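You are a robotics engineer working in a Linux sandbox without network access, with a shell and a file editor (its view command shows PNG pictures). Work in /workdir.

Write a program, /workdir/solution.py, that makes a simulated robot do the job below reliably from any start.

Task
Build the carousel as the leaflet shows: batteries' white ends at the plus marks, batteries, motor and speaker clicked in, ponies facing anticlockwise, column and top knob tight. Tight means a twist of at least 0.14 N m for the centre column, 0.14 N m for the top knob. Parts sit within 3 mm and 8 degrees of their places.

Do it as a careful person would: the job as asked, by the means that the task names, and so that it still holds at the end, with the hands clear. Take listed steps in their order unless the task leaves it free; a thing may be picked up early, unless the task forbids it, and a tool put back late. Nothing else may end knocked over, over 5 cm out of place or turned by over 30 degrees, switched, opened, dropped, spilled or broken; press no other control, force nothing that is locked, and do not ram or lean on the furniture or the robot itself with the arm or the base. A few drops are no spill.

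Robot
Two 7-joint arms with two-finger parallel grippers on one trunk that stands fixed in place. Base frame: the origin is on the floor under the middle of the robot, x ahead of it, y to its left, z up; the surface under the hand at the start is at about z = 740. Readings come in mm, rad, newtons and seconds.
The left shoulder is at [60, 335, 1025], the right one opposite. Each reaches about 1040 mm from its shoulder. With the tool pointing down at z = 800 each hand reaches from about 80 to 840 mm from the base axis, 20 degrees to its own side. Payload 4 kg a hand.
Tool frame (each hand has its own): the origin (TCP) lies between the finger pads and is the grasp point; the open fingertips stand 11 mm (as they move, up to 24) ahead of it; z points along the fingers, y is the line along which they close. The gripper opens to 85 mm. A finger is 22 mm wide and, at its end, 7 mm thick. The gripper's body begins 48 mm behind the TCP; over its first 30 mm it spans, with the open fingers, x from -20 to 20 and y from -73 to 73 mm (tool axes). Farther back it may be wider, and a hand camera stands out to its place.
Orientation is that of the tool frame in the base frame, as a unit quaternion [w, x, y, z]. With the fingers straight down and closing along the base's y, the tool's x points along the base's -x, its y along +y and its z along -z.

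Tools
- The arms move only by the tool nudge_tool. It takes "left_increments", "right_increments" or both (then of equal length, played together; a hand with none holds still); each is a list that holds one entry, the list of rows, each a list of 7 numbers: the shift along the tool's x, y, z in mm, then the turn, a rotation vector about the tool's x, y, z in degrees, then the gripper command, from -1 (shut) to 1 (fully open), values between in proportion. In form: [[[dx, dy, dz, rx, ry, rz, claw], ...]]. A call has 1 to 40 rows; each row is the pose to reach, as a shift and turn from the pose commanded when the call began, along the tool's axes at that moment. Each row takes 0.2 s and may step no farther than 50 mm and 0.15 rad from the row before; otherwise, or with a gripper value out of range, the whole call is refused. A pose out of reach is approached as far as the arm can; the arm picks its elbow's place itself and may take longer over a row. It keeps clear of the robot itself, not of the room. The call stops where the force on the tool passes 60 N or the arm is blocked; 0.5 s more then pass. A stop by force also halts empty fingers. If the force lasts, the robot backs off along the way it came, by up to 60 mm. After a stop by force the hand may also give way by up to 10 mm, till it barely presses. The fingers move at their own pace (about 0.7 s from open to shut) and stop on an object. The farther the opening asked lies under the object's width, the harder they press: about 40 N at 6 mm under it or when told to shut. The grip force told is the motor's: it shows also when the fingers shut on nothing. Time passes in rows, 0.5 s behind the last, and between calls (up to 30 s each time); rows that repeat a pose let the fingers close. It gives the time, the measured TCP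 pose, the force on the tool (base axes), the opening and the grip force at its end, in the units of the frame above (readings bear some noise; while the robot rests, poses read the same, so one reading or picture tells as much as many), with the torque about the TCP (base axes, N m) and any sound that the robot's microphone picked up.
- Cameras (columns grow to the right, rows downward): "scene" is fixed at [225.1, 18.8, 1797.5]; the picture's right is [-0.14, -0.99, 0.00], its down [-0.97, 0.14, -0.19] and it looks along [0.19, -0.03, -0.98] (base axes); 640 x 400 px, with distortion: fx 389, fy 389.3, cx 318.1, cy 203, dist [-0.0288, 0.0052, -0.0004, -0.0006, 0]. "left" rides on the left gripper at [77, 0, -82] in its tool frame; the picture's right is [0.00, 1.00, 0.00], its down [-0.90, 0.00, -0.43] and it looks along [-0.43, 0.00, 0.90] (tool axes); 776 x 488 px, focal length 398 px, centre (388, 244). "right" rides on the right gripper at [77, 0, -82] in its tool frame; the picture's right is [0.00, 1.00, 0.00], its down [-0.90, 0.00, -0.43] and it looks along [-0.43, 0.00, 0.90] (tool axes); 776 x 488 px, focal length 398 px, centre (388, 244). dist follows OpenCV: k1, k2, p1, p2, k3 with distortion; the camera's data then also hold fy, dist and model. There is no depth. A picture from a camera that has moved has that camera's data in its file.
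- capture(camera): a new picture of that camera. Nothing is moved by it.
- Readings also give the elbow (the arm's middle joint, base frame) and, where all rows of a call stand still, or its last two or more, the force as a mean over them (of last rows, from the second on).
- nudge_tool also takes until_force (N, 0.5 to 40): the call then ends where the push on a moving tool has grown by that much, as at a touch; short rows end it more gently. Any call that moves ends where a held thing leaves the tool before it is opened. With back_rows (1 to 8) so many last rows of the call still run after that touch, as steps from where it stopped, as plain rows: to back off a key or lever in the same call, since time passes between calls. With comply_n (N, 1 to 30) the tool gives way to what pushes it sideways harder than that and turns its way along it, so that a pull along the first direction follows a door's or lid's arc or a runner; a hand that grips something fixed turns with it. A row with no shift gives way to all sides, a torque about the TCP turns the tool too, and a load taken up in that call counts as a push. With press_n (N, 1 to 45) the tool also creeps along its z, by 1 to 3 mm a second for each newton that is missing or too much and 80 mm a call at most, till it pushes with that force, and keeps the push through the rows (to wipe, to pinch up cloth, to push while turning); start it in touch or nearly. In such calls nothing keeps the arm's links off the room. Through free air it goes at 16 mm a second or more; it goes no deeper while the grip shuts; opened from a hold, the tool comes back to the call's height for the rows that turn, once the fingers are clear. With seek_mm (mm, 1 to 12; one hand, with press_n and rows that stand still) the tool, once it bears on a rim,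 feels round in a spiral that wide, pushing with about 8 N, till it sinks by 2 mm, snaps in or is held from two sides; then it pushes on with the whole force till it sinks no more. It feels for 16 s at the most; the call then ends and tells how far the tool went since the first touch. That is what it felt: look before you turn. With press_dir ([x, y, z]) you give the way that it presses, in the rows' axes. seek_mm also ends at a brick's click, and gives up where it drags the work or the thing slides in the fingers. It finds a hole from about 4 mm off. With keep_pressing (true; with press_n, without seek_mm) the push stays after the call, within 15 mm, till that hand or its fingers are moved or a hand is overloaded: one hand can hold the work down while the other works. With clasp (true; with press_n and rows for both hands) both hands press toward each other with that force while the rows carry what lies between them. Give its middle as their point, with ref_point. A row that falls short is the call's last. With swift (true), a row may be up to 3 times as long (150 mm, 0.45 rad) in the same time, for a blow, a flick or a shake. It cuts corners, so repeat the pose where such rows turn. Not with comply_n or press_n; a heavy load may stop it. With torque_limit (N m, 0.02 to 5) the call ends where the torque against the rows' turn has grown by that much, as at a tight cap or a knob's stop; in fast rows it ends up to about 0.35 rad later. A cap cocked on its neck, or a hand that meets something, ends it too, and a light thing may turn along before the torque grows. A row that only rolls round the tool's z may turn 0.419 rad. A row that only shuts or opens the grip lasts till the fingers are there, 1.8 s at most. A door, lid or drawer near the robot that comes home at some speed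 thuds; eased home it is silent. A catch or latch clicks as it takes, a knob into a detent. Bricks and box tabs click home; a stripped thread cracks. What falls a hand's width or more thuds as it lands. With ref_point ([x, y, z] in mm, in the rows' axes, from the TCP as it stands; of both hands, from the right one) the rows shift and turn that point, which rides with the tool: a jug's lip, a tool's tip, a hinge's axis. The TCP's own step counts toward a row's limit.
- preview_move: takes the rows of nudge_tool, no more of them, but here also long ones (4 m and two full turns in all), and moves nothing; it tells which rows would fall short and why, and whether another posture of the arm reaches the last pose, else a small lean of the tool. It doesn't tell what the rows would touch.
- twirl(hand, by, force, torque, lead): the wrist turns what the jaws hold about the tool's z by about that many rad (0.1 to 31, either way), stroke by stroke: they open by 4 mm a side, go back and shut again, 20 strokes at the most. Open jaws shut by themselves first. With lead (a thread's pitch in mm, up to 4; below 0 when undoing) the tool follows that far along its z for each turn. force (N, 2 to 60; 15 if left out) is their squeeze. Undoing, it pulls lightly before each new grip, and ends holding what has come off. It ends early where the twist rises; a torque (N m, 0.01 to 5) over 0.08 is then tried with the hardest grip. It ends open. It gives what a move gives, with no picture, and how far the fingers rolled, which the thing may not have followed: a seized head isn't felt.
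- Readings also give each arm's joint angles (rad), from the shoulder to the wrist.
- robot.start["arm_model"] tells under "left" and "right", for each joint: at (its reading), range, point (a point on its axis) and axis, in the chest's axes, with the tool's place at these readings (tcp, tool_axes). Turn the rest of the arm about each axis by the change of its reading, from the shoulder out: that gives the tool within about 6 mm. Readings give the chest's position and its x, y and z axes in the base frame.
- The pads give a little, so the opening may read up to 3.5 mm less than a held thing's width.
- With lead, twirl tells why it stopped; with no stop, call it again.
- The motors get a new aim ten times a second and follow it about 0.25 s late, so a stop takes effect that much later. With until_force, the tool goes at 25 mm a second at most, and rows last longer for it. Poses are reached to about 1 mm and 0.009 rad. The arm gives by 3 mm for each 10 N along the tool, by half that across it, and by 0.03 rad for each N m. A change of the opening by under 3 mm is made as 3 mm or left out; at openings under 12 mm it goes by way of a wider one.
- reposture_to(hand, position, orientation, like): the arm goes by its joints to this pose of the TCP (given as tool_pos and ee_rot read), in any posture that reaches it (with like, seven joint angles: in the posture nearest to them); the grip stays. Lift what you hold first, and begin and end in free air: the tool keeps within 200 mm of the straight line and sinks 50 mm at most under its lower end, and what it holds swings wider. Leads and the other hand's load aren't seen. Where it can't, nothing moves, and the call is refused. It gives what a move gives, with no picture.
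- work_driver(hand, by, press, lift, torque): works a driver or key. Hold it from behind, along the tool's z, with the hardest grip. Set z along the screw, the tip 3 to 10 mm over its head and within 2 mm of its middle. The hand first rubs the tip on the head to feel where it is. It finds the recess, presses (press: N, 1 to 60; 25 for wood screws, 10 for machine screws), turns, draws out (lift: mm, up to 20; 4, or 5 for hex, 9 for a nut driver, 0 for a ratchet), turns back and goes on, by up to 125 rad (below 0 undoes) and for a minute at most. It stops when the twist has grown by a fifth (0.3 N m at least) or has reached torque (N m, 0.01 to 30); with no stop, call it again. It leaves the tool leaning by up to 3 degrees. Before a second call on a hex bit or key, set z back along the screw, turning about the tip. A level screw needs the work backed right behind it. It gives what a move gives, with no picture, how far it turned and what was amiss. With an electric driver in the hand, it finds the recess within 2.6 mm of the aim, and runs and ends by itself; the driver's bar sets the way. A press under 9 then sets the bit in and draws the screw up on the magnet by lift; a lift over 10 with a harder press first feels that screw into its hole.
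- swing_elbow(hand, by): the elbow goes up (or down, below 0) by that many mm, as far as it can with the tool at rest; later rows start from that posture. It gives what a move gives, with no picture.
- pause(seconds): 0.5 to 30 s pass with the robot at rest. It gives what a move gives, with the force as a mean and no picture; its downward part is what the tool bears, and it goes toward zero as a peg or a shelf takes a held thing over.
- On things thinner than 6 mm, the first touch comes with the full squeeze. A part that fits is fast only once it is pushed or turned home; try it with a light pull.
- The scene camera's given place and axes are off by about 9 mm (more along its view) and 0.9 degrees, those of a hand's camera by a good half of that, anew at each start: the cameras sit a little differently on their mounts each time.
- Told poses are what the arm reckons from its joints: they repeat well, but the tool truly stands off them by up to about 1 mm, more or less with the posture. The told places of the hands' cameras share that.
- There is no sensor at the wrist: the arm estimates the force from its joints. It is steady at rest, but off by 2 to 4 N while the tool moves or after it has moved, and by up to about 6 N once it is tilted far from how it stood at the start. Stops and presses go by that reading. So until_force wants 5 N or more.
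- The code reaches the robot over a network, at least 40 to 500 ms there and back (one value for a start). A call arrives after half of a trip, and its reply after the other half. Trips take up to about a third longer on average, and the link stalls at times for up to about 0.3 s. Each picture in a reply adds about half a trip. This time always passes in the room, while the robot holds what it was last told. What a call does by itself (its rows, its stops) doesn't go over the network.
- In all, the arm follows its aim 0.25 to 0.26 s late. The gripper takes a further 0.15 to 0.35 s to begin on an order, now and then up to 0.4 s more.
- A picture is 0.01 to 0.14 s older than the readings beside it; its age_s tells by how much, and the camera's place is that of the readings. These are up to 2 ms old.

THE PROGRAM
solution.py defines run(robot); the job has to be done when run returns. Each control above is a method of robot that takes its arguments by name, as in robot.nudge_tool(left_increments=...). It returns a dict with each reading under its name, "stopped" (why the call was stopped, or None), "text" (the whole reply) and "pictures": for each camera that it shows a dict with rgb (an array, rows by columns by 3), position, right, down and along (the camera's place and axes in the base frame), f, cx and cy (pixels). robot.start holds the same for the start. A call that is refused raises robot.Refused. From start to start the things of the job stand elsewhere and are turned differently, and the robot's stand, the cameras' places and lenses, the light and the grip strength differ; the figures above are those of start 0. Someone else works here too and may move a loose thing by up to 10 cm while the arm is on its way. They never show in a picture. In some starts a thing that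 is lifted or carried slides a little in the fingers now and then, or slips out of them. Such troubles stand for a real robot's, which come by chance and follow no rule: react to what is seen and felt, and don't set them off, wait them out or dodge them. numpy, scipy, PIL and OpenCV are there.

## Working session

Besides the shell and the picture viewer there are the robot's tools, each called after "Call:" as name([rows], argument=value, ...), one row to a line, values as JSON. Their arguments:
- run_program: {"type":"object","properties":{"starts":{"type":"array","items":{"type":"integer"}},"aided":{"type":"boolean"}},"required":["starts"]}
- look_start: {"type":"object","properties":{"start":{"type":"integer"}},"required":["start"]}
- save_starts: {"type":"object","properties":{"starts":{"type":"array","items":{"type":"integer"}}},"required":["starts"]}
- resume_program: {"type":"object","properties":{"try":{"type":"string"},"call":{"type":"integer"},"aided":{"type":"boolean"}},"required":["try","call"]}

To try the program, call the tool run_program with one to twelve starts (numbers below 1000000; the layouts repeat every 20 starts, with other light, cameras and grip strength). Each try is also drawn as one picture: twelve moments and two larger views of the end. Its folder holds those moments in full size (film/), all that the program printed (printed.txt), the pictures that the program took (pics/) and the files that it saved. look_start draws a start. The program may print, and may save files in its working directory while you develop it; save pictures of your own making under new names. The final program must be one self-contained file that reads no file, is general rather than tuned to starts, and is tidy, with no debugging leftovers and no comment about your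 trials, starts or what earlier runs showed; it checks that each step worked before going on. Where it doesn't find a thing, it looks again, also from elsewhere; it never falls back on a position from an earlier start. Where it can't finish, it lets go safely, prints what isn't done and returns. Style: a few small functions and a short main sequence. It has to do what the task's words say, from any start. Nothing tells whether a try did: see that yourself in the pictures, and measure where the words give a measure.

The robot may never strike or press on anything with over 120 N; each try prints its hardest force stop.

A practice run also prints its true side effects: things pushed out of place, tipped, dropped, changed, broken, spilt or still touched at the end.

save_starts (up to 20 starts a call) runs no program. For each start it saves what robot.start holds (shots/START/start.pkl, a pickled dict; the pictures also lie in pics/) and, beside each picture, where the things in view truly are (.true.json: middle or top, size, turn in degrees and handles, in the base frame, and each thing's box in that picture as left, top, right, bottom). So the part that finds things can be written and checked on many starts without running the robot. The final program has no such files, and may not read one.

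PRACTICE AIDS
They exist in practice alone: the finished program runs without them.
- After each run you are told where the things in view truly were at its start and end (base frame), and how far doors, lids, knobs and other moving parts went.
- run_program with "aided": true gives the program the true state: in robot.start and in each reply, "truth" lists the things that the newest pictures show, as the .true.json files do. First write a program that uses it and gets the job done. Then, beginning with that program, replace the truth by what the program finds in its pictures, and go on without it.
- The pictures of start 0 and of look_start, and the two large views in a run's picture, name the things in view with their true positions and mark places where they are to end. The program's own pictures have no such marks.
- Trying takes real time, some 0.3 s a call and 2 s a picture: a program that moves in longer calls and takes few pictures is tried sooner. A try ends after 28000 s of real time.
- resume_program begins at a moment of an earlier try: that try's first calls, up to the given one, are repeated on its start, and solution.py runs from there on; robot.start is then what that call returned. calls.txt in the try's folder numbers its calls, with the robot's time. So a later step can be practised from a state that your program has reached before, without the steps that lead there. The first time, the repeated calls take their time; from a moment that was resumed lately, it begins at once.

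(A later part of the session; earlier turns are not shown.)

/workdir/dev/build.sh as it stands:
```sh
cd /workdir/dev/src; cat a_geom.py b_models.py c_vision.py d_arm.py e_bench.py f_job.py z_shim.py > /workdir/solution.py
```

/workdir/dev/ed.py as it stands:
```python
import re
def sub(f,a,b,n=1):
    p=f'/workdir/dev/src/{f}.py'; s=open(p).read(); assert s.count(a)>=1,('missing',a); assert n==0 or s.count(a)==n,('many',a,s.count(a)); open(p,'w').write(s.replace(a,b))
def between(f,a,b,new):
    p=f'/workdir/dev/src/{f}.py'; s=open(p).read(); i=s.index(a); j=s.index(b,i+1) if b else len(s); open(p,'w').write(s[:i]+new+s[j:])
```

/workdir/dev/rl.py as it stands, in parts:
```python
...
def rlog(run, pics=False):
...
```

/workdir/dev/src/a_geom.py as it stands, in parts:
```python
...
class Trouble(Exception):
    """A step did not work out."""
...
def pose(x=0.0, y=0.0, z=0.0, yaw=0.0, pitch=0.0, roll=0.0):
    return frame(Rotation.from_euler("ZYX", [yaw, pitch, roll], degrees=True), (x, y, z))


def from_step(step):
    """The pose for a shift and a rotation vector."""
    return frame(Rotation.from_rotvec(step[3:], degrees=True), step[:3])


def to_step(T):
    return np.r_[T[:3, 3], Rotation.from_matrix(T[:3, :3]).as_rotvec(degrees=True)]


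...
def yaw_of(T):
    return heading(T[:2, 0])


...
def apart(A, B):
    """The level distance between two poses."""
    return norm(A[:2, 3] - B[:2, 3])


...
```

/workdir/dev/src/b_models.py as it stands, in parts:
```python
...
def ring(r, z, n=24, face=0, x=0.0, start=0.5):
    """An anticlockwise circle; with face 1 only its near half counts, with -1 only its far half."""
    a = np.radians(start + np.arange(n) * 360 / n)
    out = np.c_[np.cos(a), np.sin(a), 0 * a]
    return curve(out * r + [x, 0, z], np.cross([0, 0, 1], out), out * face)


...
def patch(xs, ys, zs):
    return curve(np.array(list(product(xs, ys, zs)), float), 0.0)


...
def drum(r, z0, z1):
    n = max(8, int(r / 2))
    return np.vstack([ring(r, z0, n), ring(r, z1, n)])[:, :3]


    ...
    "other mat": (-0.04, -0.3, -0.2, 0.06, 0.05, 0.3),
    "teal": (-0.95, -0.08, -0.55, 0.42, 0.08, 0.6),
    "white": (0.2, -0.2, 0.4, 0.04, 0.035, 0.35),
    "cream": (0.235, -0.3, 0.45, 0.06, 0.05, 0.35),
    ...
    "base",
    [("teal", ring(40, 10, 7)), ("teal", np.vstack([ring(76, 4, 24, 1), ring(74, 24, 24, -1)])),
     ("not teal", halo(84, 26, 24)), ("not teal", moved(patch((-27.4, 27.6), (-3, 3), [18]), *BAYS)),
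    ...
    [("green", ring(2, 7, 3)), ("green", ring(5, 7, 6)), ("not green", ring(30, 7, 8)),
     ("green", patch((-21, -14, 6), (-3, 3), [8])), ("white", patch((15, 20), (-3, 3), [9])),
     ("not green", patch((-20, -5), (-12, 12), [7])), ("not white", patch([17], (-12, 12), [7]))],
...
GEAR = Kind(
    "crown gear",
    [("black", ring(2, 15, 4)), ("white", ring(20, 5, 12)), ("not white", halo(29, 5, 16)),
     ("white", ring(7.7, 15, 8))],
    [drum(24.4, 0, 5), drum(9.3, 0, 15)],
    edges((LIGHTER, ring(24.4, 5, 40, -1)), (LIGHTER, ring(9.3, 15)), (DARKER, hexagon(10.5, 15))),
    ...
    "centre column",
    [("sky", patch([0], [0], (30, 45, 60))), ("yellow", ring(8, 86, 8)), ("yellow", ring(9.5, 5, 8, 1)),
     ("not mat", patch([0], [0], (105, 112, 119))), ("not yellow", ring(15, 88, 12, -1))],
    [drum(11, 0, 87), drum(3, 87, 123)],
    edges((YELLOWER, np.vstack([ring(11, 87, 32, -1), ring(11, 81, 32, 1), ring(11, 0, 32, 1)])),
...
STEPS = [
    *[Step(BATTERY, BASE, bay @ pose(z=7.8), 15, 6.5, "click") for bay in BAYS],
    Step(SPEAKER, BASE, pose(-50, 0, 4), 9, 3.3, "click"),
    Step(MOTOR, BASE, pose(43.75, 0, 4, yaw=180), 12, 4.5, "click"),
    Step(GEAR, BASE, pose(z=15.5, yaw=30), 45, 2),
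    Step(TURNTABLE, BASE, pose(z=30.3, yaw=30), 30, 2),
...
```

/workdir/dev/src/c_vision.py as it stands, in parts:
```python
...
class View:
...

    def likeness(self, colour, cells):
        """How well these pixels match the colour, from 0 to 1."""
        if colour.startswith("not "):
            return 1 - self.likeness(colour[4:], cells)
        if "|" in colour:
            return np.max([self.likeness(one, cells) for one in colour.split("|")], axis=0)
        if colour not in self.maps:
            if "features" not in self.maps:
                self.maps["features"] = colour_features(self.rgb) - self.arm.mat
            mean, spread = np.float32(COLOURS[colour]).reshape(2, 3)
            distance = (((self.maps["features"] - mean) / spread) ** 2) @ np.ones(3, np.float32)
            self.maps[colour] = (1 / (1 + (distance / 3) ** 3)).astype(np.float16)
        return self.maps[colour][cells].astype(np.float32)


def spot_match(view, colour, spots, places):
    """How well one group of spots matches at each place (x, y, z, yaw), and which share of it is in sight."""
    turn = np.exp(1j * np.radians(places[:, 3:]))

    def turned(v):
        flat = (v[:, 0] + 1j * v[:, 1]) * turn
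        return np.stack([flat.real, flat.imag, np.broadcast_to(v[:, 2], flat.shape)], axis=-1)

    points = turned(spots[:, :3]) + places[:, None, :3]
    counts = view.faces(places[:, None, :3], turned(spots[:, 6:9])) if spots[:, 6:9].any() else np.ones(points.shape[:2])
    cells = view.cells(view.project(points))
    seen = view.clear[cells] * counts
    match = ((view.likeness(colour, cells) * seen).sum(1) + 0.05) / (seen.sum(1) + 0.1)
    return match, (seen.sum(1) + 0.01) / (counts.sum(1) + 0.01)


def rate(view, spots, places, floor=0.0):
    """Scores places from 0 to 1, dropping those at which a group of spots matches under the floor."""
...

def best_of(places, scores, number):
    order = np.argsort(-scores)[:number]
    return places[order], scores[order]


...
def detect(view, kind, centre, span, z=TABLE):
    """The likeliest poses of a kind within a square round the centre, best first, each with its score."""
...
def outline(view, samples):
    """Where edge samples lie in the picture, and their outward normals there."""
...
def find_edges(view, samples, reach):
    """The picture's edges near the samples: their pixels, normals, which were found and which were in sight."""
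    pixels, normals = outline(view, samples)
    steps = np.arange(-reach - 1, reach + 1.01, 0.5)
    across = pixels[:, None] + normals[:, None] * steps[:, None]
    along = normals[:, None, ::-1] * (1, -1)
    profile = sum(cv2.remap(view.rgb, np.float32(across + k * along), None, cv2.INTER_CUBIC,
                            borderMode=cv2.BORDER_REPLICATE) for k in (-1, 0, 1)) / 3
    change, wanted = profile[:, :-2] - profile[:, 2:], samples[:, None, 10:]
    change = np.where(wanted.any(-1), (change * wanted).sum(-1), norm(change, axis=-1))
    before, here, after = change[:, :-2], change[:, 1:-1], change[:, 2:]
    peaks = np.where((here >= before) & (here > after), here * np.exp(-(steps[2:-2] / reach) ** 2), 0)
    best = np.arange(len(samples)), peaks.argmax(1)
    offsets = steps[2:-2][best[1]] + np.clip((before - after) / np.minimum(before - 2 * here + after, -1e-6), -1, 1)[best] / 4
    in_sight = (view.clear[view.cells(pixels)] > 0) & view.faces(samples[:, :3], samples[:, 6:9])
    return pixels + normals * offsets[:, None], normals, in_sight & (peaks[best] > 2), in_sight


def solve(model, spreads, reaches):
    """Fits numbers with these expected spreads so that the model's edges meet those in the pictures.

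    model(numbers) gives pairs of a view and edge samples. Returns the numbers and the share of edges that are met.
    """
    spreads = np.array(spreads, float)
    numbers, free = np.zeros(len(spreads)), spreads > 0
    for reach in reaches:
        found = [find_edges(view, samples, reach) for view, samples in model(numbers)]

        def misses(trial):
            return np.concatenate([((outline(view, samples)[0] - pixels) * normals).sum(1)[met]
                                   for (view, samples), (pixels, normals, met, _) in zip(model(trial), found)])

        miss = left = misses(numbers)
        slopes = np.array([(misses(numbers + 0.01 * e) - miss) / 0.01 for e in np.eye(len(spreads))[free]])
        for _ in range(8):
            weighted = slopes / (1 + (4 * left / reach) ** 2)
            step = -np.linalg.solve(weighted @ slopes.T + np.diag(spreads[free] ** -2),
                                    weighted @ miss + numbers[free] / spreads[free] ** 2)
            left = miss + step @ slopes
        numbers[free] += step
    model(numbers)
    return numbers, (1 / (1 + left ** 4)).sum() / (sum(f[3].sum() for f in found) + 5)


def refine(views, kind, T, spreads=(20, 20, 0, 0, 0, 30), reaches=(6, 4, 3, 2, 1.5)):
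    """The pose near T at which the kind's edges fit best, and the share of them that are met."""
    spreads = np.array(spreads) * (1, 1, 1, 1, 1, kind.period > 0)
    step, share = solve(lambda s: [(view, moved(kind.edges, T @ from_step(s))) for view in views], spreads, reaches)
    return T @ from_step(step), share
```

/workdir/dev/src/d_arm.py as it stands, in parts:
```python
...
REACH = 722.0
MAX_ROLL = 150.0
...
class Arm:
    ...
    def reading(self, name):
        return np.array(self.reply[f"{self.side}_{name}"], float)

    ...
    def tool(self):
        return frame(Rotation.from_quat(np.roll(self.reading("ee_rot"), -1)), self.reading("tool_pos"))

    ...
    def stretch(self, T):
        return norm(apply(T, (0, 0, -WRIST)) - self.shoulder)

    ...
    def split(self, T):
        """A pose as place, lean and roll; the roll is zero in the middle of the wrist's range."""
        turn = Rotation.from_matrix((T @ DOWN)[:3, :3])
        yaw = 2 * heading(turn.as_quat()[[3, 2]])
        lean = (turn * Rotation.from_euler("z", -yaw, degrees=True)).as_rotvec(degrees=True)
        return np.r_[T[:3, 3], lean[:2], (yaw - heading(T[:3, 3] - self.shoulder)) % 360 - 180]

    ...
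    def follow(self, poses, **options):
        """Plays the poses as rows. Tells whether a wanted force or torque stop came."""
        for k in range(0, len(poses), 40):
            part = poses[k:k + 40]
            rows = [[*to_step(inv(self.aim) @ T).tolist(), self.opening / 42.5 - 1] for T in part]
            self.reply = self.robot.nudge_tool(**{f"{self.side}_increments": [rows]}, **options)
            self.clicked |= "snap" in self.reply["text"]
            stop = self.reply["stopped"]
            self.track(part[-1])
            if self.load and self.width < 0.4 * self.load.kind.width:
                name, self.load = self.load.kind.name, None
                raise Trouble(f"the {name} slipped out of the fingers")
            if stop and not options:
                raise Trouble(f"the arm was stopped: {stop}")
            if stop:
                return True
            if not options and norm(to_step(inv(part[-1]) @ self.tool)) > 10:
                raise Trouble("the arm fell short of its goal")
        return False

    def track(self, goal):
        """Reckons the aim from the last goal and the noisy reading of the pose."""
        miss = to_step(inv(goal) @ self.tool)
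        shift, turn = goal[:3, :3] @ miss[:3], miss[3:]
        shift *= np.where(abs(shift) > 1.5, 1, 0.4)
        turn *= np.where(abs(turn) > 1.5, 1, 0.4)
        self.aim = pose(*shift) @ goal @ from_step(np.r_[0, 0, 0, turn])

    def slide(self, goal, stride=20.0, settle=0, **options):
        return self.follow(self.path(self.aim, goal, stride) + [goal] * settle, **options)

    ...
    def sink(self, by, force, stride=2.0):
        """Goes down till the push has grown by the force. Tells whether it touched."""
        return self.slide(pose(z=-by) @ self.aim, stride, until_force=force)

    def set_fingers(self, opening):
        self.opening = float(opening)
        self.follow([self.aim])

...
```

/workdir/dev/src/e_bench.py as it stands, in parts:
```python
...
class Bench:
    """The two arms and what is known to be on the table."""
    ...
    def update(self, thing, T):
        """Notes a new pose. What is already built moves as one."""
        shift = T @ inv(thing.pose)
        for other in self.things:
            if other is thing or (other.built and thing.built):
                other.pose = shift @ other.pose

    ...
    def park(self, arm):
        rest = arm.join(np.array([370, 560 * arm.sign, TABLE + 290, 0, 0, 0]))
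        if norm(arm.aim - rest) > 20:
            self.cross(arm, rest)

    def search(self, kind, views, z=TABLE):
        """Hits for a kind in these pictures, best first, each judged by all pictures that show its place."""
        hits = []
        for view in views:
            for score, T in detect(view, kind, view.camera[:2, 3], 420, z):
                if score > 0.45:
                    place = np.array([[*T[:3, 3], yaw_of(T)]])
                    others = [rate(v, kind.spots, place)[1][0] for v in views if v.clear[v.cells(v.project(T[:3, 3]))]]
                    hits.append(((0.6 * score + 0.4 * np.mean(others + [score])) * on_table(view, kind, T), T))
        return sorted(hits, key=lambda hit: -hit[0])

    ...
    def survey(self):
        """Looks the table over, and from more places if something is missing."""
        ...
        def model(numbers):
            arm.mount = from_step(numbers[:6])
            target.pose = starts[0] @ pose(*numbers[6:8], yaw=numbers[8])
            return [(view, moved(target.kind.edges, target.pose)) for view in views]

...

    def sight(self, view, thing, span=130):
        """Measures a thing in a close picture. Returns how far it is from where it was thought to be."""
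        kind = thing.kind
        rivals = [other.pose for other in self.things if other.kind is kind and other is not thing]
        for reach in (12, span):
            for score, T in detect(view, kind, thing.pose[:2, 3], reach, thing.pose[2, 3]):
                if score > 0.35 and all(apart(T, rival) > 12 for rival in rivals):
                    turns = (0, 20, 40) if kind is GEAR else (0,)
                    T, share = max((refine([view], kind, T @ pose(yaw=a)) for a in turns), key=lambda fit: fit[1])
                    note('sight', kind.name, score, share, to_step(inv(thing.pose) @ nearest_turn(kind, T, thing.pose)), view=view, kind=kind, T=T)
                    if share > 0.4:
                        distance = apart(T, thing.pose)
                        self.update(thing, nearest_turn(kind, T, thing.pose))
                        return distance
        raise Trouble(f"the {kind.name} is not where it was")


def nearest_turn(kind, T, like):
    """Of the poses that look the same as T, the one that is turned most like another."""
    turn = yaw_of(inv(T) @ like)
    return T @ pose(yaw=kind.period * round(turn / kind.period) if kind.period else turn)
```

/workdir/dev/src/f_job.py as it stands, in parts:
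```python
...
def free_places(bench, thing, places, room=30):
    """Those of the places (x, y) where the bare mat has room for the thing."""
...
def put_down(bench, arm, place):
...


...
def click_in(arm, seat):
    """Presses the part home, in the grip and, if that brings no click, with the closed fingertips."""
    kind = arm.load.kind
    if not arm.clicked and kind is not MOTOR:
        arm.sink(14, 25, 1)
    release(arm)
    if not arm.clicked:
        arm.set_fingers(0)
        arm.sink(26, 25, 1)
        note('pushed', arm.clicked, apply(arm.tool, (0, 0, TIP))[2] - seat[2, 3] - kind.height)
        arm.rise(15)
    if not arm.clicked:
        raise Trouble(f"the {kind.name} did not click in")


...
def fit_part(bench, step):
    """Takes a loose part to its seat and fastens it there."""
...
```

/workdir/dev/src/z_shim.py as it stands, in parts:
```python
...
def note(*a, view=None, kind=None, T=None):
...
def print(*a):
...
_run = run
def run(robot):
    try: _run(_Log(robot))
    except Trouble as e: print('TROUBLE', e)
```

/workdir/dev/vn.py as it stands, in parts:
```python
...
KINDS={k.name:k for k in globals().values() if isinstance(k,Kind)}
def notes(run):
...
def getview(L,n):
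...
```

View /tmp/a.png

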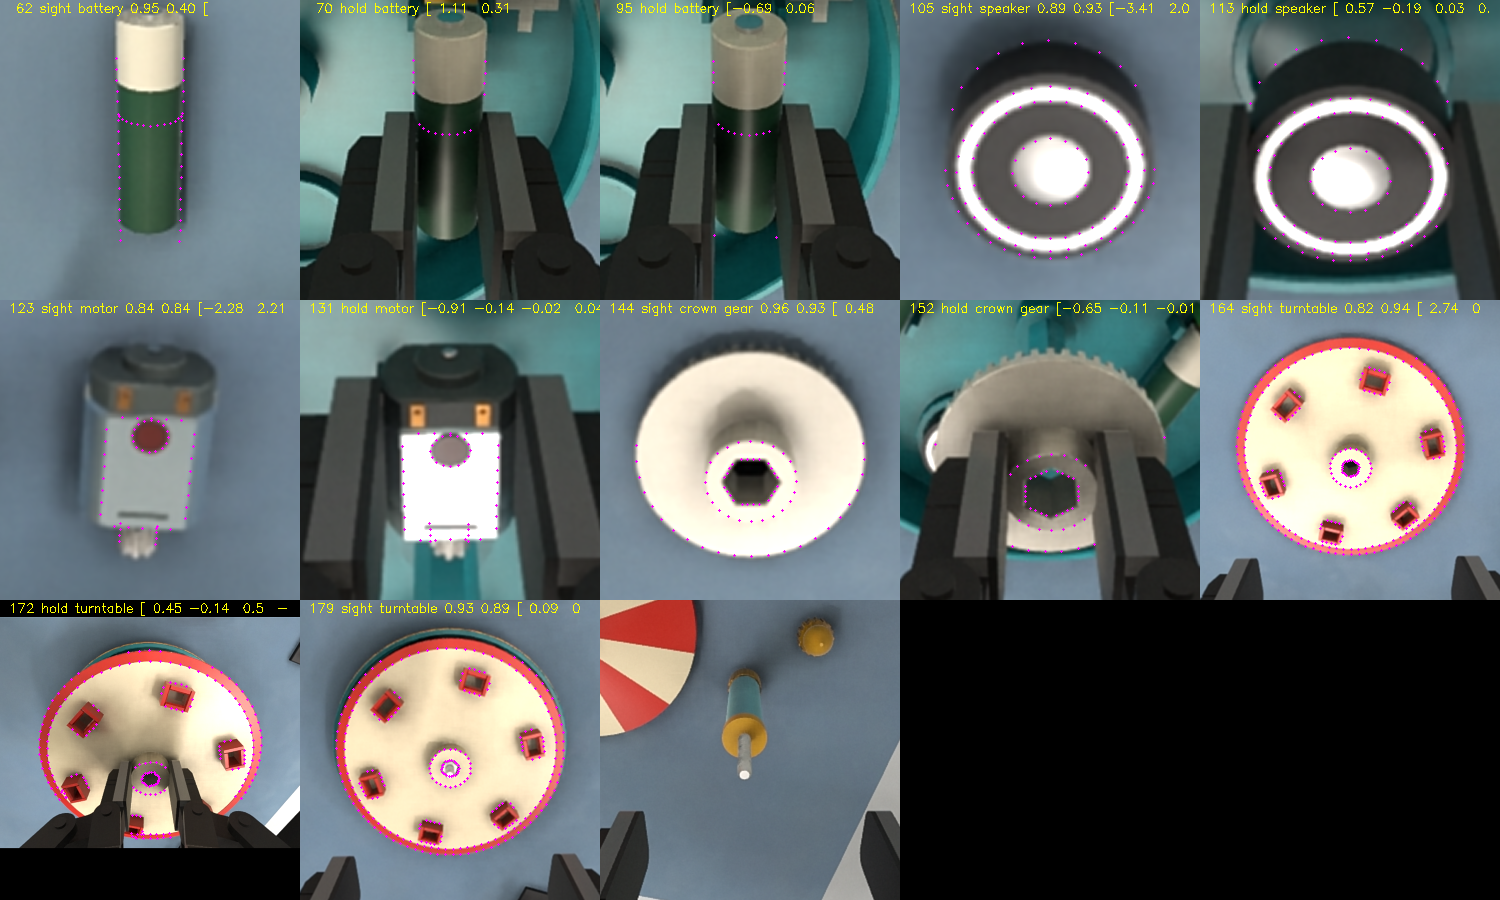

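```bash
cd /workdir/dev
python - <<'EOF'
from ed import *
sub('b_models','''("green", patch((-21, -14, 6), (-3, 3), [8])), ("white", patch((15, 20), (-3, 3), [9])),''','''("green", patch((-22, -14), (-3, 3), [12])), ("green", patch([7.5], (-4, 4), [12.5])),
     ("white", patch((12.5, 21), (-3, 3), [13])),''')
between('b_models','    [("sky", patch','    [drum(11, 0, 87)','''    [("sky|teal", np.vstack([ring(8, z, 6, 1) for z in (25, 45)])), ("yellow", ring(8, 86, 8)),
     ("not yellow", ring(15, 88, 12, -1)), ("not yellow", patch([0], [0], (95, 110))),
     ("not mat", ring(9, 5, 8, 1))],
''')
sub('b_models','''    "teal": (-0.95, -0.08, -0.55, 0.42, 0.08, 0.6),''','''    "teal": (-0.95, -0.08, -0.55, 0.42, 0.08, 0.6),
    "sheen": (-0.15, -0.125, -0.05, 0.15, 0.035, 0.5),''')
sub('b_models','''[("teal", ring(40, 10, 7)), ("teal", np''','''[("teal|sheen", ring(40, 10, 7)), ("teal|sheen", np''')
between('c_vision','    return pixels + normals * offsets','def solve','''    strength = np.clip(peaks[best] / np.exp(view.arm.mat[2]) * 25 - 0.4, 0, 1)
    return pixels + normals * offsets[:, None], normals, strength * in_sight, in_sight


''')
sub('c_vision','their pixels, normals, which were found and which were in sight','their pixels, normals and strengths, and which are in sight')
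between('c_vision','        def misses(trial)','def refine','''        strength = np.concatenate([f[2] for f in found])

        def misses(trial):
            return np.concatenate([((outline(view, samples)[0] - f[0]) * f[1]).sum(1)
                                   for (view, samples), f in zip(model(trial), found)])

        miss = left = misses(numbers)
        slopes = np.array([(misses(numbers + 0.01 * e) - miss) / 0.01 for e in np.eye(len(spreads))[free]])
        for scale in np.linspace(reach, reach / 4, 8):
            weighted = slopes * strength / (1 + (left / scale) ** 2)
            step = -np.linalg.solve(weighted @ slopes.T + np.diag(spreads[free] ** -2),
                                    weighted @ miss + numbers[free] / spreads[free] ** 2)
            left = miss + step @ slopes
        numbers[free] += step
    model(numbers)
    return numbers, (strength / (1 + left ** 4)).sum() / (sum(f[3].sum() for f in found) + 3)


''')
sub('c_vision','for view, samples in model(numbers)]\n\n','for view, samples in model(numbers)]\n')
sub('c_vision','reaches=(6, 4, 3, 2, 1.5)','reaches=(8, 5, 3, 2, 1.5)')
between('d_arm','    def track(','    def slide','''    def track(self, goal, stopped):
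        """Reckons the aim from the last goal and the noisy reading, which also shows how the arm gives under a push."""
        miss = to_step(inv(goal) @ self.tool)
        shift, turn = goal[:3, :3] @ miss[:3], miss[3:]
        free = stopped or norm(self.reading("contact_force")) < 7
        shift *= np.where(abs(shift) > 1.5, 1, 0.4) * free
        turn *= np.where(abs(turn) > 1.5, 1, 0.4) * free
        self.aim = pose(*shift) @ goal @ from_step(np.r_[0, 0, 0, turn])

''')
sub('d_arm','self.track(part[-1])','self.track(part[-1], bool(stop))')
sub('d_arm','''        return self.slide(pose(z=-by) @ self.aim, stride, until_force=force)
''','''        touched = self.slide(pose(z=-by) @ self.aim, stride, until_force=force)
        if not touched:
            self.ease_off()
        return touched

    def ease_off(self):
        """Brings the aim back up to where the tool is."""
        self.slide(pose(z=self.tool[2, 3] - self.aim[2, 3]) @ self.aim)
''')
sub('f_job','arm.sink(14, 25, 1)','arm.sink(18, 24, 1)')
between('e_bench','    def sight(','def nearest_turn','''    def sight(self, view, thing):
        """Measures a thing in a close picture. Returns how far it is from where it was thought to be."""
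        kind = thing.kind
        for guess in self.guesses(view, thing):
            turns = (0, 20, 40) if kind is GEAR else (0,)
            T, share = max((refine([view], kind, guess @ pose(yaw=a)) for a in turns), key=lambda fit: fit[1])
            note('sight', kind.name, likeness(view, kind, T), share, to_step(inv(thing.pose) @ nearest_turn(kind, T, thing.pose)), view=view, kind=kind, T=T)
            if share > 0.45 and likeness(view, kind, T) > 0.3:
                distance = apart(T, thing.pose)
                self.update(thing, nearest_turn(kind, T, thing.pose))
                return distance
        raise Trouble(f"the {kind.name} is not where it was")

    def guesses(self, view, thing):
        """Rough poses for a thing, from its known place outward."""
        if thing.built:
            yield thing.pose
        rivals = [other.pose for other in self.things if other.kind is thing.kind and other is not thing]
        for span in (12, 130):
            for score, T in detect(view, thing.kind, thing.pose[:2, 3], span, thing.pose[2, 3]):
                if score > 0.3 and all(apart(T, rival) > 12 for rival in rivals):
                    yield T


''')
sub('c_vision','''def best_of(''','''def likeness(view, kind, T):
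    return rate(view, kind.spots, np.array([[*T[:3, 3], yaw_of(T)]]))[1][0]


def best_of(''')
s=open('src/c_vision.py').read().replace('def likeness(self','def match(self').replace('self.likeness(','self.match(').replace('view.likeness(','view.match('); open('src/c_vision.py','w').write(s)
sub('e_bench','''                    place = np.array([[*T[:3, 3], yaw_of(T)]])
                    others = [rate(v, kind.spots, place)[1][0] for''','''                    others = [likeness(v, kind, T) for''')
between('f_job','def run(robot)',None,'''def let_go(bench):
    """Sets down whatever is held, on a free place of the mat, and lifts the hands clear."""
    for arm in bench.arms:
        if arm.load:
            here = arm.aim @ arm.hold
            places = free_places(bench, arm.load, product(range(340, 640, 20), range(-400, 401, 20)))
            places = [place @ pose(yaw=yaw_of(here)) for place in places]
            places = [place for place in places if arm.stretch(place @ inv(arm.hold)) < REACH - 20 and abs(arm.split(place @ inv(arm.hold))[5]) < MAX_ROLL]
            put_down(bench, arm, min(places, key=lambda place: apart(place, here)))
        elif arm.opening == 0:
            arm.set_fingers(arm.width + 13)


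def with_retries(bench, action, tries=3):
    """Runs the action; after any trouble, lets go, looks the table over again and tries anew."""
    for attempt in range(tries):
        try:
            if attempt:
                let_go(bench)
                bench.survey()
            action()
            return True
        except Trouble as trouble:
            print(f"Trouble: {trouble}.")
    return False


def run(robot):
    bench = Bench(robot)
    bench.survey()
    for step in STEPS:
        if not with_retries(bench, lambda: fit_part(bench, step), 2):
            return
    for arm in bench.arms:
        bench.park(arm)
''')
EOF
sh build.sh
cat > refit.py <<'EOF'
# re-run the noted sightings with the present models
from vn import *
from collections import defaultdict
S=defaultdict(list)
for run in sys.argv[1].split(','):
    L=rlog(run)
    for n in notes(run):
        tag=n[0].split()[1]; k=KINDS[n[5]]; v=getview(L,n)
        if tag=='sight':
            h=detect(v,k,n[6][:2,3],12,n[6][2,3])
            if not h: S[tag,k.name].append((0,0,0,0)); continue
            T,sh=refine([v],k,h[0][1]); S[tag,k.name].append((h[0][0],likeness(v,k,T),sh,apart(T,n[6]),refine([v],k,pose(9,7)@T,reaches=(3,2,1.5))[1]))
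        else:
            T,sh=refine([v],k,n[6],(1,1,0,0,0,1),(3,2)); S[tag,k.name].append((0,likeness(v,k,T),sh,apart(T,n[6]),refine([v],k,pose(9,7)@T,(1,1,0,0,0,1),(3,2))[1]))
for key in sorted(S): a=np.array(S[key]); print(key,len(a),'min',a.min(0)[:3],'max',a.max(0))
EOF
python refit.py 012_start1,012_start3
```

```text
('anchor', 'base') 12 min [0.   0.42 0.58] max [0.   0.66 0.71 0.05 0.11]
('confirm', 'battery') 3 min [0.   0.5  0.48] max [0.   0.63 0.49 0.06 0.12]
('confirm', 'crown gear') 1 min [0.   0.35 0.66] max [0.   0.35 0.66 0.04 0.19]
('confirm', 'motor') 1 min [0.   0.7  0.91] max [0.   0.7  0.91 0.01 0.21]
('confirm', 'speaker') 1 min [0.   0.91 0.78] max [0.   0.91 0.78 0.01 0.22]
('hold', 'battery') 9 min [0.   0.   0.15] max [0.   0.01 0.65 0.53 0.04]
('hold', 'crown gear') 1 min [0.   0.58 0.62] max [0.   0.58 0.62 0.03 0.11]
('hold', 'motor') 1 min [0.   0.36 0.77] max [0.   0.36 0.77 0.01 0.1 ]
('hold', 'speaker') 1 min [0.   0.83 0.63] max [0.   0.83 0.63 0.01 0.17]
('hold', 'turntable') 1 min [0.   0.64 0.84] max [0.   0.64 0.84 0.01 0.05]
('sight', 'base') 9 min [0.65 0.57 0.79] max [0.79 0.76 0.88 0.03 0.12]
('sight', 'battery') 4 min [0.63 0.57 0.54] max [0.91 0.9  0.59 7.85 0.19]
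('sight', 'crown gear') 1 min [0.97 0.84 0.94] max [0.97 0.84 0.94 0.   0.12]
('sight', 'motor') 1 min [0.86 0.76 0.87] max [0.86 0.76 0.87 0.01 0.07]
('sight', 'speaker') 1 min [0.9  0.81 0.95] max [0.9  0.81 0.95 0.   0.11]
('sight', 'turntable') 2 min [0.82 0.77 0.9 ] max [0.92 0.89 0.95 0.01 0.1 ]
```

Call:
run_program(starts=[1,3], aided=true)

```text
start 1: the program ran to its end; ended at 547 s after 246 calls; force stops 0; side effects: ca column is still touched; picture: runs/013_start1/film.png
truly, at the start (base frame, mm): carousel base middle [625.0, 18.0, 768.0], turned -85.0 degrees; crown gear middle [476.0, 26.0, 748.0], turned -24.0 degrees; turntable middle [667.0, 214.0, 748.0], turned 76.0 degrees; pony middle [403.0, 296.0, 787.0], turned -54.0 degrees; pony middle [441.0, 243.0, 787.0], turned -54.0 degrees; pony middle [480.0, 189.0, 787.0], turned -54.0 degrees; pony middle [443.0, 325.0, 787.0], turned -54.0 degrees; pony middle [482.0, 272.0, 787.0], turned -54.0 degrees; pony middle [521.0, 218.0, 787.0], turned -54.0 degrees; striped canopy middle [650.0, -198.0, 760.0], turned -99.0 degrees; collar middle [490.0, -68.0, 744.0], turned 60.0 degrees; battery middle [480.0, -345.0, 747.0], turned 27.0 degrees; battery middle [504.0, -263.0, 747.0], turned -17.0 degrees; carousel motor middle [482.0, 94.0, 747.0], turned -47.0 degrees; speaker middle [429.0, 93.0, 746.0], turned 80.0 degrees; centre column middle [668.0, -349.0, 801.0], turned -56.0 degrees
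truly, at the end (base frame, mm): carousel base middle [542.0, 123.0, 771.0], turned -83.0 degrees; turntable middle [542.0, 123.0, 780.0], turned 37.0 degrees; pony middle [403.0, 296.0, 787.0], turned -55.0 degrees; pony middle [441.0, 242.0, 787.0], turned -55.0 degrees; pony middle [474.0, 196.0, 787.0], turned -54.0 degrees; pony middle [443.0, 326.0, 787.0], turned -55.0 degrees; pony middle [481.0, 272.0, 787.0], turned -55.0 degrees; pony middle [517.0, 221.0, 787.0], turned -55.0 degrees; striped canopy middle [650.0, -198.0, 760.0], turned -99.0 degrees; collar middle [490.0, -68.0, 744.0], turned 60.0 degrees; centre column middle [543.0, 121.0, 853.0], turned 41.0 degrees; top knob middle [427.0, -268.0, 755.0], turned 85.0 degrees; pony stand middle [459.0, 261.0, 747.0], turned -55.0 degrees; cell rest middle [457.0, -145.0, 745.0], turned -90.0 degrees; green plug middle [577.0, 580.0, 747.0], turned -90.0 degrees; leaflet middle [915.0, -37.0, 873.0], turned -88.0 degrees
244 Trouble: the centre column did not get tight.
246 Trouble: the arm fell short of its goal.

start 3: the program ran to its end; ended at 551 s after 236 calls; force stops 0; side effects: ca column is still touched; picture: runs/013_start3/film.png
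truly, at the start (base frame, mm): carousel base middle [488.0, 45.0, 768.0], turned -86.0 degrees; crown gear middle [657.0, -129.0, 748.0], turned 3.0 degrees; turntable middle [533.0, 260.0, 748.0], turned -135.0 degrees; pony middle [312.0, 308.0, 787.0], turned -90.0 degrees; pony middle [312.0, 242.0, 787.0], turned -90.0 degrees; pony middle [312.0, 176.0, 787.0], turned -90.0 degrees; pony middle [362.0, 308.0, 787.0], turned -90.0 degrees; pony middle [362.0, 242.0, 787.0], turned -90.0 degrees; pony middle [362.0, 176.0, 787.0], turned -90.0 degrees; striped canopy middle [505.0, -136.0, 760.0], turned -178.0 degrees; collar middle [622.0, -265.0, 744.0], turned -153.0 degrees; battery middle [297.0, -232.0, 747.0], turned -57.0 degrees; battery middle [651.0, 53.0, 747.0], turned -112.0 degrees; carousel motor middle [334.0, -31.0, 747.0], turned 97.0 degrees; speaker middle [323.0, 34.0, 746.0], turned -152.0 degrees; centre column middle [494.0, -248.0, 801.0], turned -55.0 degrees
truly, at the end (base frame, mm): carousel base middle [357.0, 60.0, 768.0], turned -87.0 degrees; turntable middle [357.0, 60.0, 778.0], turned 153.0 degrees; pony middle [312.0, 308.0, 787.0], turned -90.0 degrees; pony middle [312.0, 242.0, 787.0], turned -90.0 degrees; pony middle [312.0, 176.0, 787.0], turned -90.0 degrees; pony middle [362.0, 308.0, 787.0], turned -90.0 degrees; pony middle [362.0, 242.0, 787.0], turned -90.0 degrees; pony middle [362.0, 176.0, 787.0], turned -90.0 degrees; striped canopy middle [505.0, -136.0, 760.0], turned -178.0 degrees; collar middle [622.0, -265.0, 744.0], turned -153.0 degrees; centre column middle [357.0, 60.0, 850.0], turned 10.0 degrees; top knob middle [538.0, -283.0, 755.0], turned 172.0 degrees; cell rest middle [357.0, -95.0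, 745.0], turned -90.0 degrees; pony stand middle [337.0, 242.0, 747.0], turned -90.0 degrees; green plug middle [477.0, 630.0, 747.0], turned -90.0 degrees; leaflet middle [809.0, 125.0, 873.0], turned -94.0 degrees
234 Trouble: the centre column did not get tight.
236 Trouble: the arm fell short of its goal.
```

```bash
cd /workdir; for s in 1 3; do grep "insert" runs/013_start$s/notes.txt | head -6 | cut -c1-120;  sed -n '/plan centre/,$p' runs/013_start$s/notes.txt | grep -v "found\|gripped" | cut -c1-170 | head -60; done
```

```text
  54 insert battery (0, 0) True [-0.29 -0.35  3.9 ] False z 11.70
  73 insert battery (0, 0) True [0.22 0.32 4.8 ] False z 12.60
  93 insert speaker (0, 0) True [ 0.36 -0.28  1.37] False z 5.37
 111 insert motor (0, 0) True [0.51 0.06 7.51] False z 11.55
 116 insert motor [0.9  0.01] True [-0.49 -0.28  6.13] False z 10.13
 121 insert motor [0.44 0.78] True [ 0.79 -0.49  7.55] False z 11.56
 171 plan centre column right 0.50 [ 666. -347.  826.    0.    0.    1.] [625.  20. 872.  -0.   0.   4.]
 174 sight centre column 0.87 0.85 [ 2.28 -1.02  0.    0.    0.    0.  ]
 182 hold centre column [-0.91 -0.18 -0.05 -0.2   0.27  0.  ] 0.69
 182 anchor [ 0.58  1.43  0.    0.    0.   -0.8 ] 0.86
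 184 insert centre column (0, 0) True [-0.92 -0.32  3.75] False z 50.06
 185 stroke False 143.63 [ 626.5    22.2   875.7     0.36   -0.6  -131.88] [-1.4  0.9  8.7] [-0.02  0.    0.26] None
 186 opened [ 626.5    22.2   875.7     0.36   -0.6  -131.88]
 189    > stopped in row 22 (right hand): the torque grew by the amount asked; the commanded pose is now the measured one
 189 stroke True 280.15 [626.3   20.8  867.6    0.17  -0.32 -14.52] [-2.1  1.  -0.2] [-0.08 -0.15  0.14] stopped in row 22 (right hand): the torque grew by the amount ask
 195 twist 0.14 [-1.6  0.5 -0.3]
 196 opened [626.4   20.8  867.6    0.17  -0.32 -14.52]
 199 stroke False 279.84 [ 626.6    20.9   866.1     0.16   -0.01 -131.78] [-3.5 -2.9  9.9] [ 0.14 -0.11  0.15] None
 200 opened [ 626.6    20.8   866.      0.31   -0.19 -131.77]
 203 stroke False 280.00 [ 627.3    21.7   862.8     0.     -0.   -131.64] [-1.   0.5 10. ] [ 0.11 -0.06  0.1 ] None
 204 opened [ 627.3    21.7   863.      0.     -0.   -131.64]
 207 stroke False 279.97 [ 626.5    21.8   862.8    -0.01   -0.16 -132.01] [ 0.9 -0.4  9.9] [ 0.19 -0.1   0.18] None
 208 opened [ 626.5    21.7   862.9    -0.01   -0.16 -132.  ]
 211 stroke False 280.00 [ 626.5    21.3   862.9     0.     -0.   -132.06] [ 0.5 -0.7  9.7] [-0.09 -0.11  0.16] None
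 212 opened [ 626.4    21.4   863.1     0.     -0.   -132.07]
 215 stroke False 280.00 [ 626.1    21.1   863.      0.07   -0.09 -131.73] [1.2 2.6 9.5] [ 0.03 -0.14  0.16] None
 216 opened [ 626.2    21.1   863.2     0.07   -0.09 -131.72]
 219 stroke False 280.00 [ 626.4    21.3   862.9     0.16   -0.01 -131.98] [-1.   0.8 11.3] [ 0.01 -0.09  0.02] None
 220 opened [ 626.4    21.2   863.1     0.     -0.   -131.97]
 223 stroke False 280.00 [ 625.7    20.9   863.1     0.16   -0.01 -132.14] [0.9 1.7 9.3] [0.21 0.11 0.1 ] None
 224 opened [ 625.8    20.8   863.3     0.16   -0.01 -132.13]
 227 stroke False 280.00 [ 625.9    21.    862.8     0.15   -0.18 -132.3 ] [-0.2  1.8 10.7] [-0.06 -0.19  0.16] None
 228 opened [ 626.     21.    863.1     0.16   -0.01 -132.3 ]
 231    > stopped in row 4 (right hand): the torque grew by the amount asked; the commanded pose is now the measured one
 231 stroke True 280.00 [626.2   20.8  863.5   -0.04  -0.23 125.72] [-0.3  0.5  0.2] [0.04 0.15 0.11] stopped in row 4 (right hand): the torque grew by the amount asked; 
 237 twist 0.12 [-0.6  0.7 -0.3]
 238 opened [626.5   20.5  863.8   -0.02  -0.11 125.64]
 241 stroke False 280.00 [ 626.5    21.3   863.1     0.07   -0.09 -131.97] [-1.3  0.1 11. ] [-0.12 -0.04  0.06] None
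 242 opened [ 626.5    21.2   863.2     0.     -0.   -131.97]
 244 PRINT Trouble: the centre column did not get tight.
 246 PRINT Trouble: the arm fell short of its goal.
  54 insert battery (0, 0) True [ 0.12 -0.11  3.4 ] False z 11.20
  74 insert battery (0, 0) True [0.12 0.4  0.2 ] True z 8.00
  91 insert speaker (0, 0) True [0.25 0.3  0.98] False z 4.98
 109 insert motor (0, 0) True [ 0.21 -0.13  2.12] False z 6.14
 130 insert crown gear (0, 0) True [ 0.23  0.54 -0.99] False z 14.51
 150 insert turntable (0, 0) True [ 0.22  0.07 -0.73] False z 29.57
 155 plan centre column right 0.00 [ 496. -248.  826.   -0.    0.    4.] [487.  44. 873.  -0.   0.   7.]
 158 sight centre column 0.82 0.82 [-2.37  0.04  0.    0.    0.    0.  ]
 166 hold centre column [-0.35 -0.42 -0.04  0.21  0.53  0.  ] 0.67
 166 anchor [-0.04  0.24  0.    0.    0.   -1.09] 0.86
 168 insert centre column (0, 0) True [-0.01 -0.15  3.54] False z 49.84
 169 stroke False 146.99 [ 488.7    44.7   875.4     0.81   -0.04 -137.12] [-1.2 -0.9  8.8] [-0.24  0.04  0.05] None
 170 opened [ 488.7    44.8   875.3     0.72   -0.12 -137.13]
 173    > stopped in row 22 (right hand): the torque grew by the amount asked; the commanded pose is now the measured one
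 173 stroke True 279.94 [489.1   44.7  870.1    0.19  -0.31 -14.71] [0.1 1.3 0.8] [-0.13  0.09  0.05] stopped in row 22 (right hand): the torque grew by the amount asked;
 179 twist 0.06 [-0.1  0.7  0.6]
 180 opened [489.1   44.7  870.1    0.19  -0.31 -14.71]
 183 stroke False 279.81 [ 488.4    44.4   868.6     0.16   -0.   -132.33] [ 0.2 -1.   8.4] [-0.12  0.32  0.03] None
 184 opened [ 488.4    44.4   868.7     0.16   -0.   -132.42]
 187 stroke False 280.16 [ 488.1    44.5   863.3    -0.16    0.01 -139.58] [ 0.5 -0.1 11.1] [-0.25  0.    0.23] None
 188 opened [ 488.     44.5   863.3    -0.15    0.17 -139.5 ]
 191 stroke False 280.00 [ 488.4    45.1   863.1     0.24   -0.08 -131.98] [-2.2  2.1  8.5] [-0.26  0.15  0.23] None
 192 opened [ 488.4    45.    863.2     0.24   -0.08 -131.97]
 195 stroke False 280.00 [ 488.     45.3   863.1    -0.     -0.16 -132.51] [ 0.5  1.2 11.3] [-0.23  0.48  0.21] None
 196 opened [ 488.1    45.2   863.2     0.     -0.   -132.49]
 199 stroke False 280.00 [ 487.9    45.2   863.1     0.24   -0.08 -131.94] [0.7 3.4 9.2] [-0.25  0.2   0.22] None
 200 opened [ 488.     45.2   863.3     0.08   -0.08 -131.93]
 203    > stopped in row 4 (right hand): the torque grew by the amount asked; the commanded pose is now the measured one
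 203 stroke True 280.00 [488.3   44.8  863.5   -0.15  -0.21 120.69] [-0.6  0.   0.5] [-0.1   0.06  0.19] stopped in row 4 (right hand): the torque grew by the amount aske
 209 twist 0.20 [-0.7 -0.1  0.3]
 210 opened [488.4   44.7  863.7   -0.15  -0.21 120.7 ]
 213 stroke False 280.00 [ 488.2    44.8   863.2     0.      0.16 -132.13] [-0.4  0.9 10. ] [-0.23  0.17  0.07] None
 214 opened [ 488.2    44.9   863.3     0.      0.16 -132.14]
 217    > stopped in row 8 (right hand): the torque grew by the amount asked; the commanded pose is now the measured one
 217 stroke True 280.00 [489.1   44.5  863.8   -0.37  -0.84  90.95] [-0.6  1.2  1.8] [-0.2   0.17  0.15] stopped in row 8 (right hand): the torque grew by the amount aske
 223 twist 0.16 [-0.5  1.6  1.3]
 224 opened [489.2   44.4  864.    -0.37  -0.84  90.96]
 227 stroke False 280.00 [ 488.3    45.2   863.      0.08    0.08 -131.67] [-0.5  0.8  8.5] [-0.23  0.13  0.15] None
 228 opened [ 488.3    45.1   863.2     0.08    0.08 -131.66]
 231 stroke False 280.00 [ 488.6    45.6   862.9     0.24    0.08 -131.84] [-1.7  0.7 10.2] [-0.1   0.19  0.11] None
 232 opened [ 488.6    45.6   863.2     0.32    0.16 -131.84]
 234 PRINT Trouble: the centre column did not get tight.
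 236 PRINT Trouble: the arm fell short of its goal.
```

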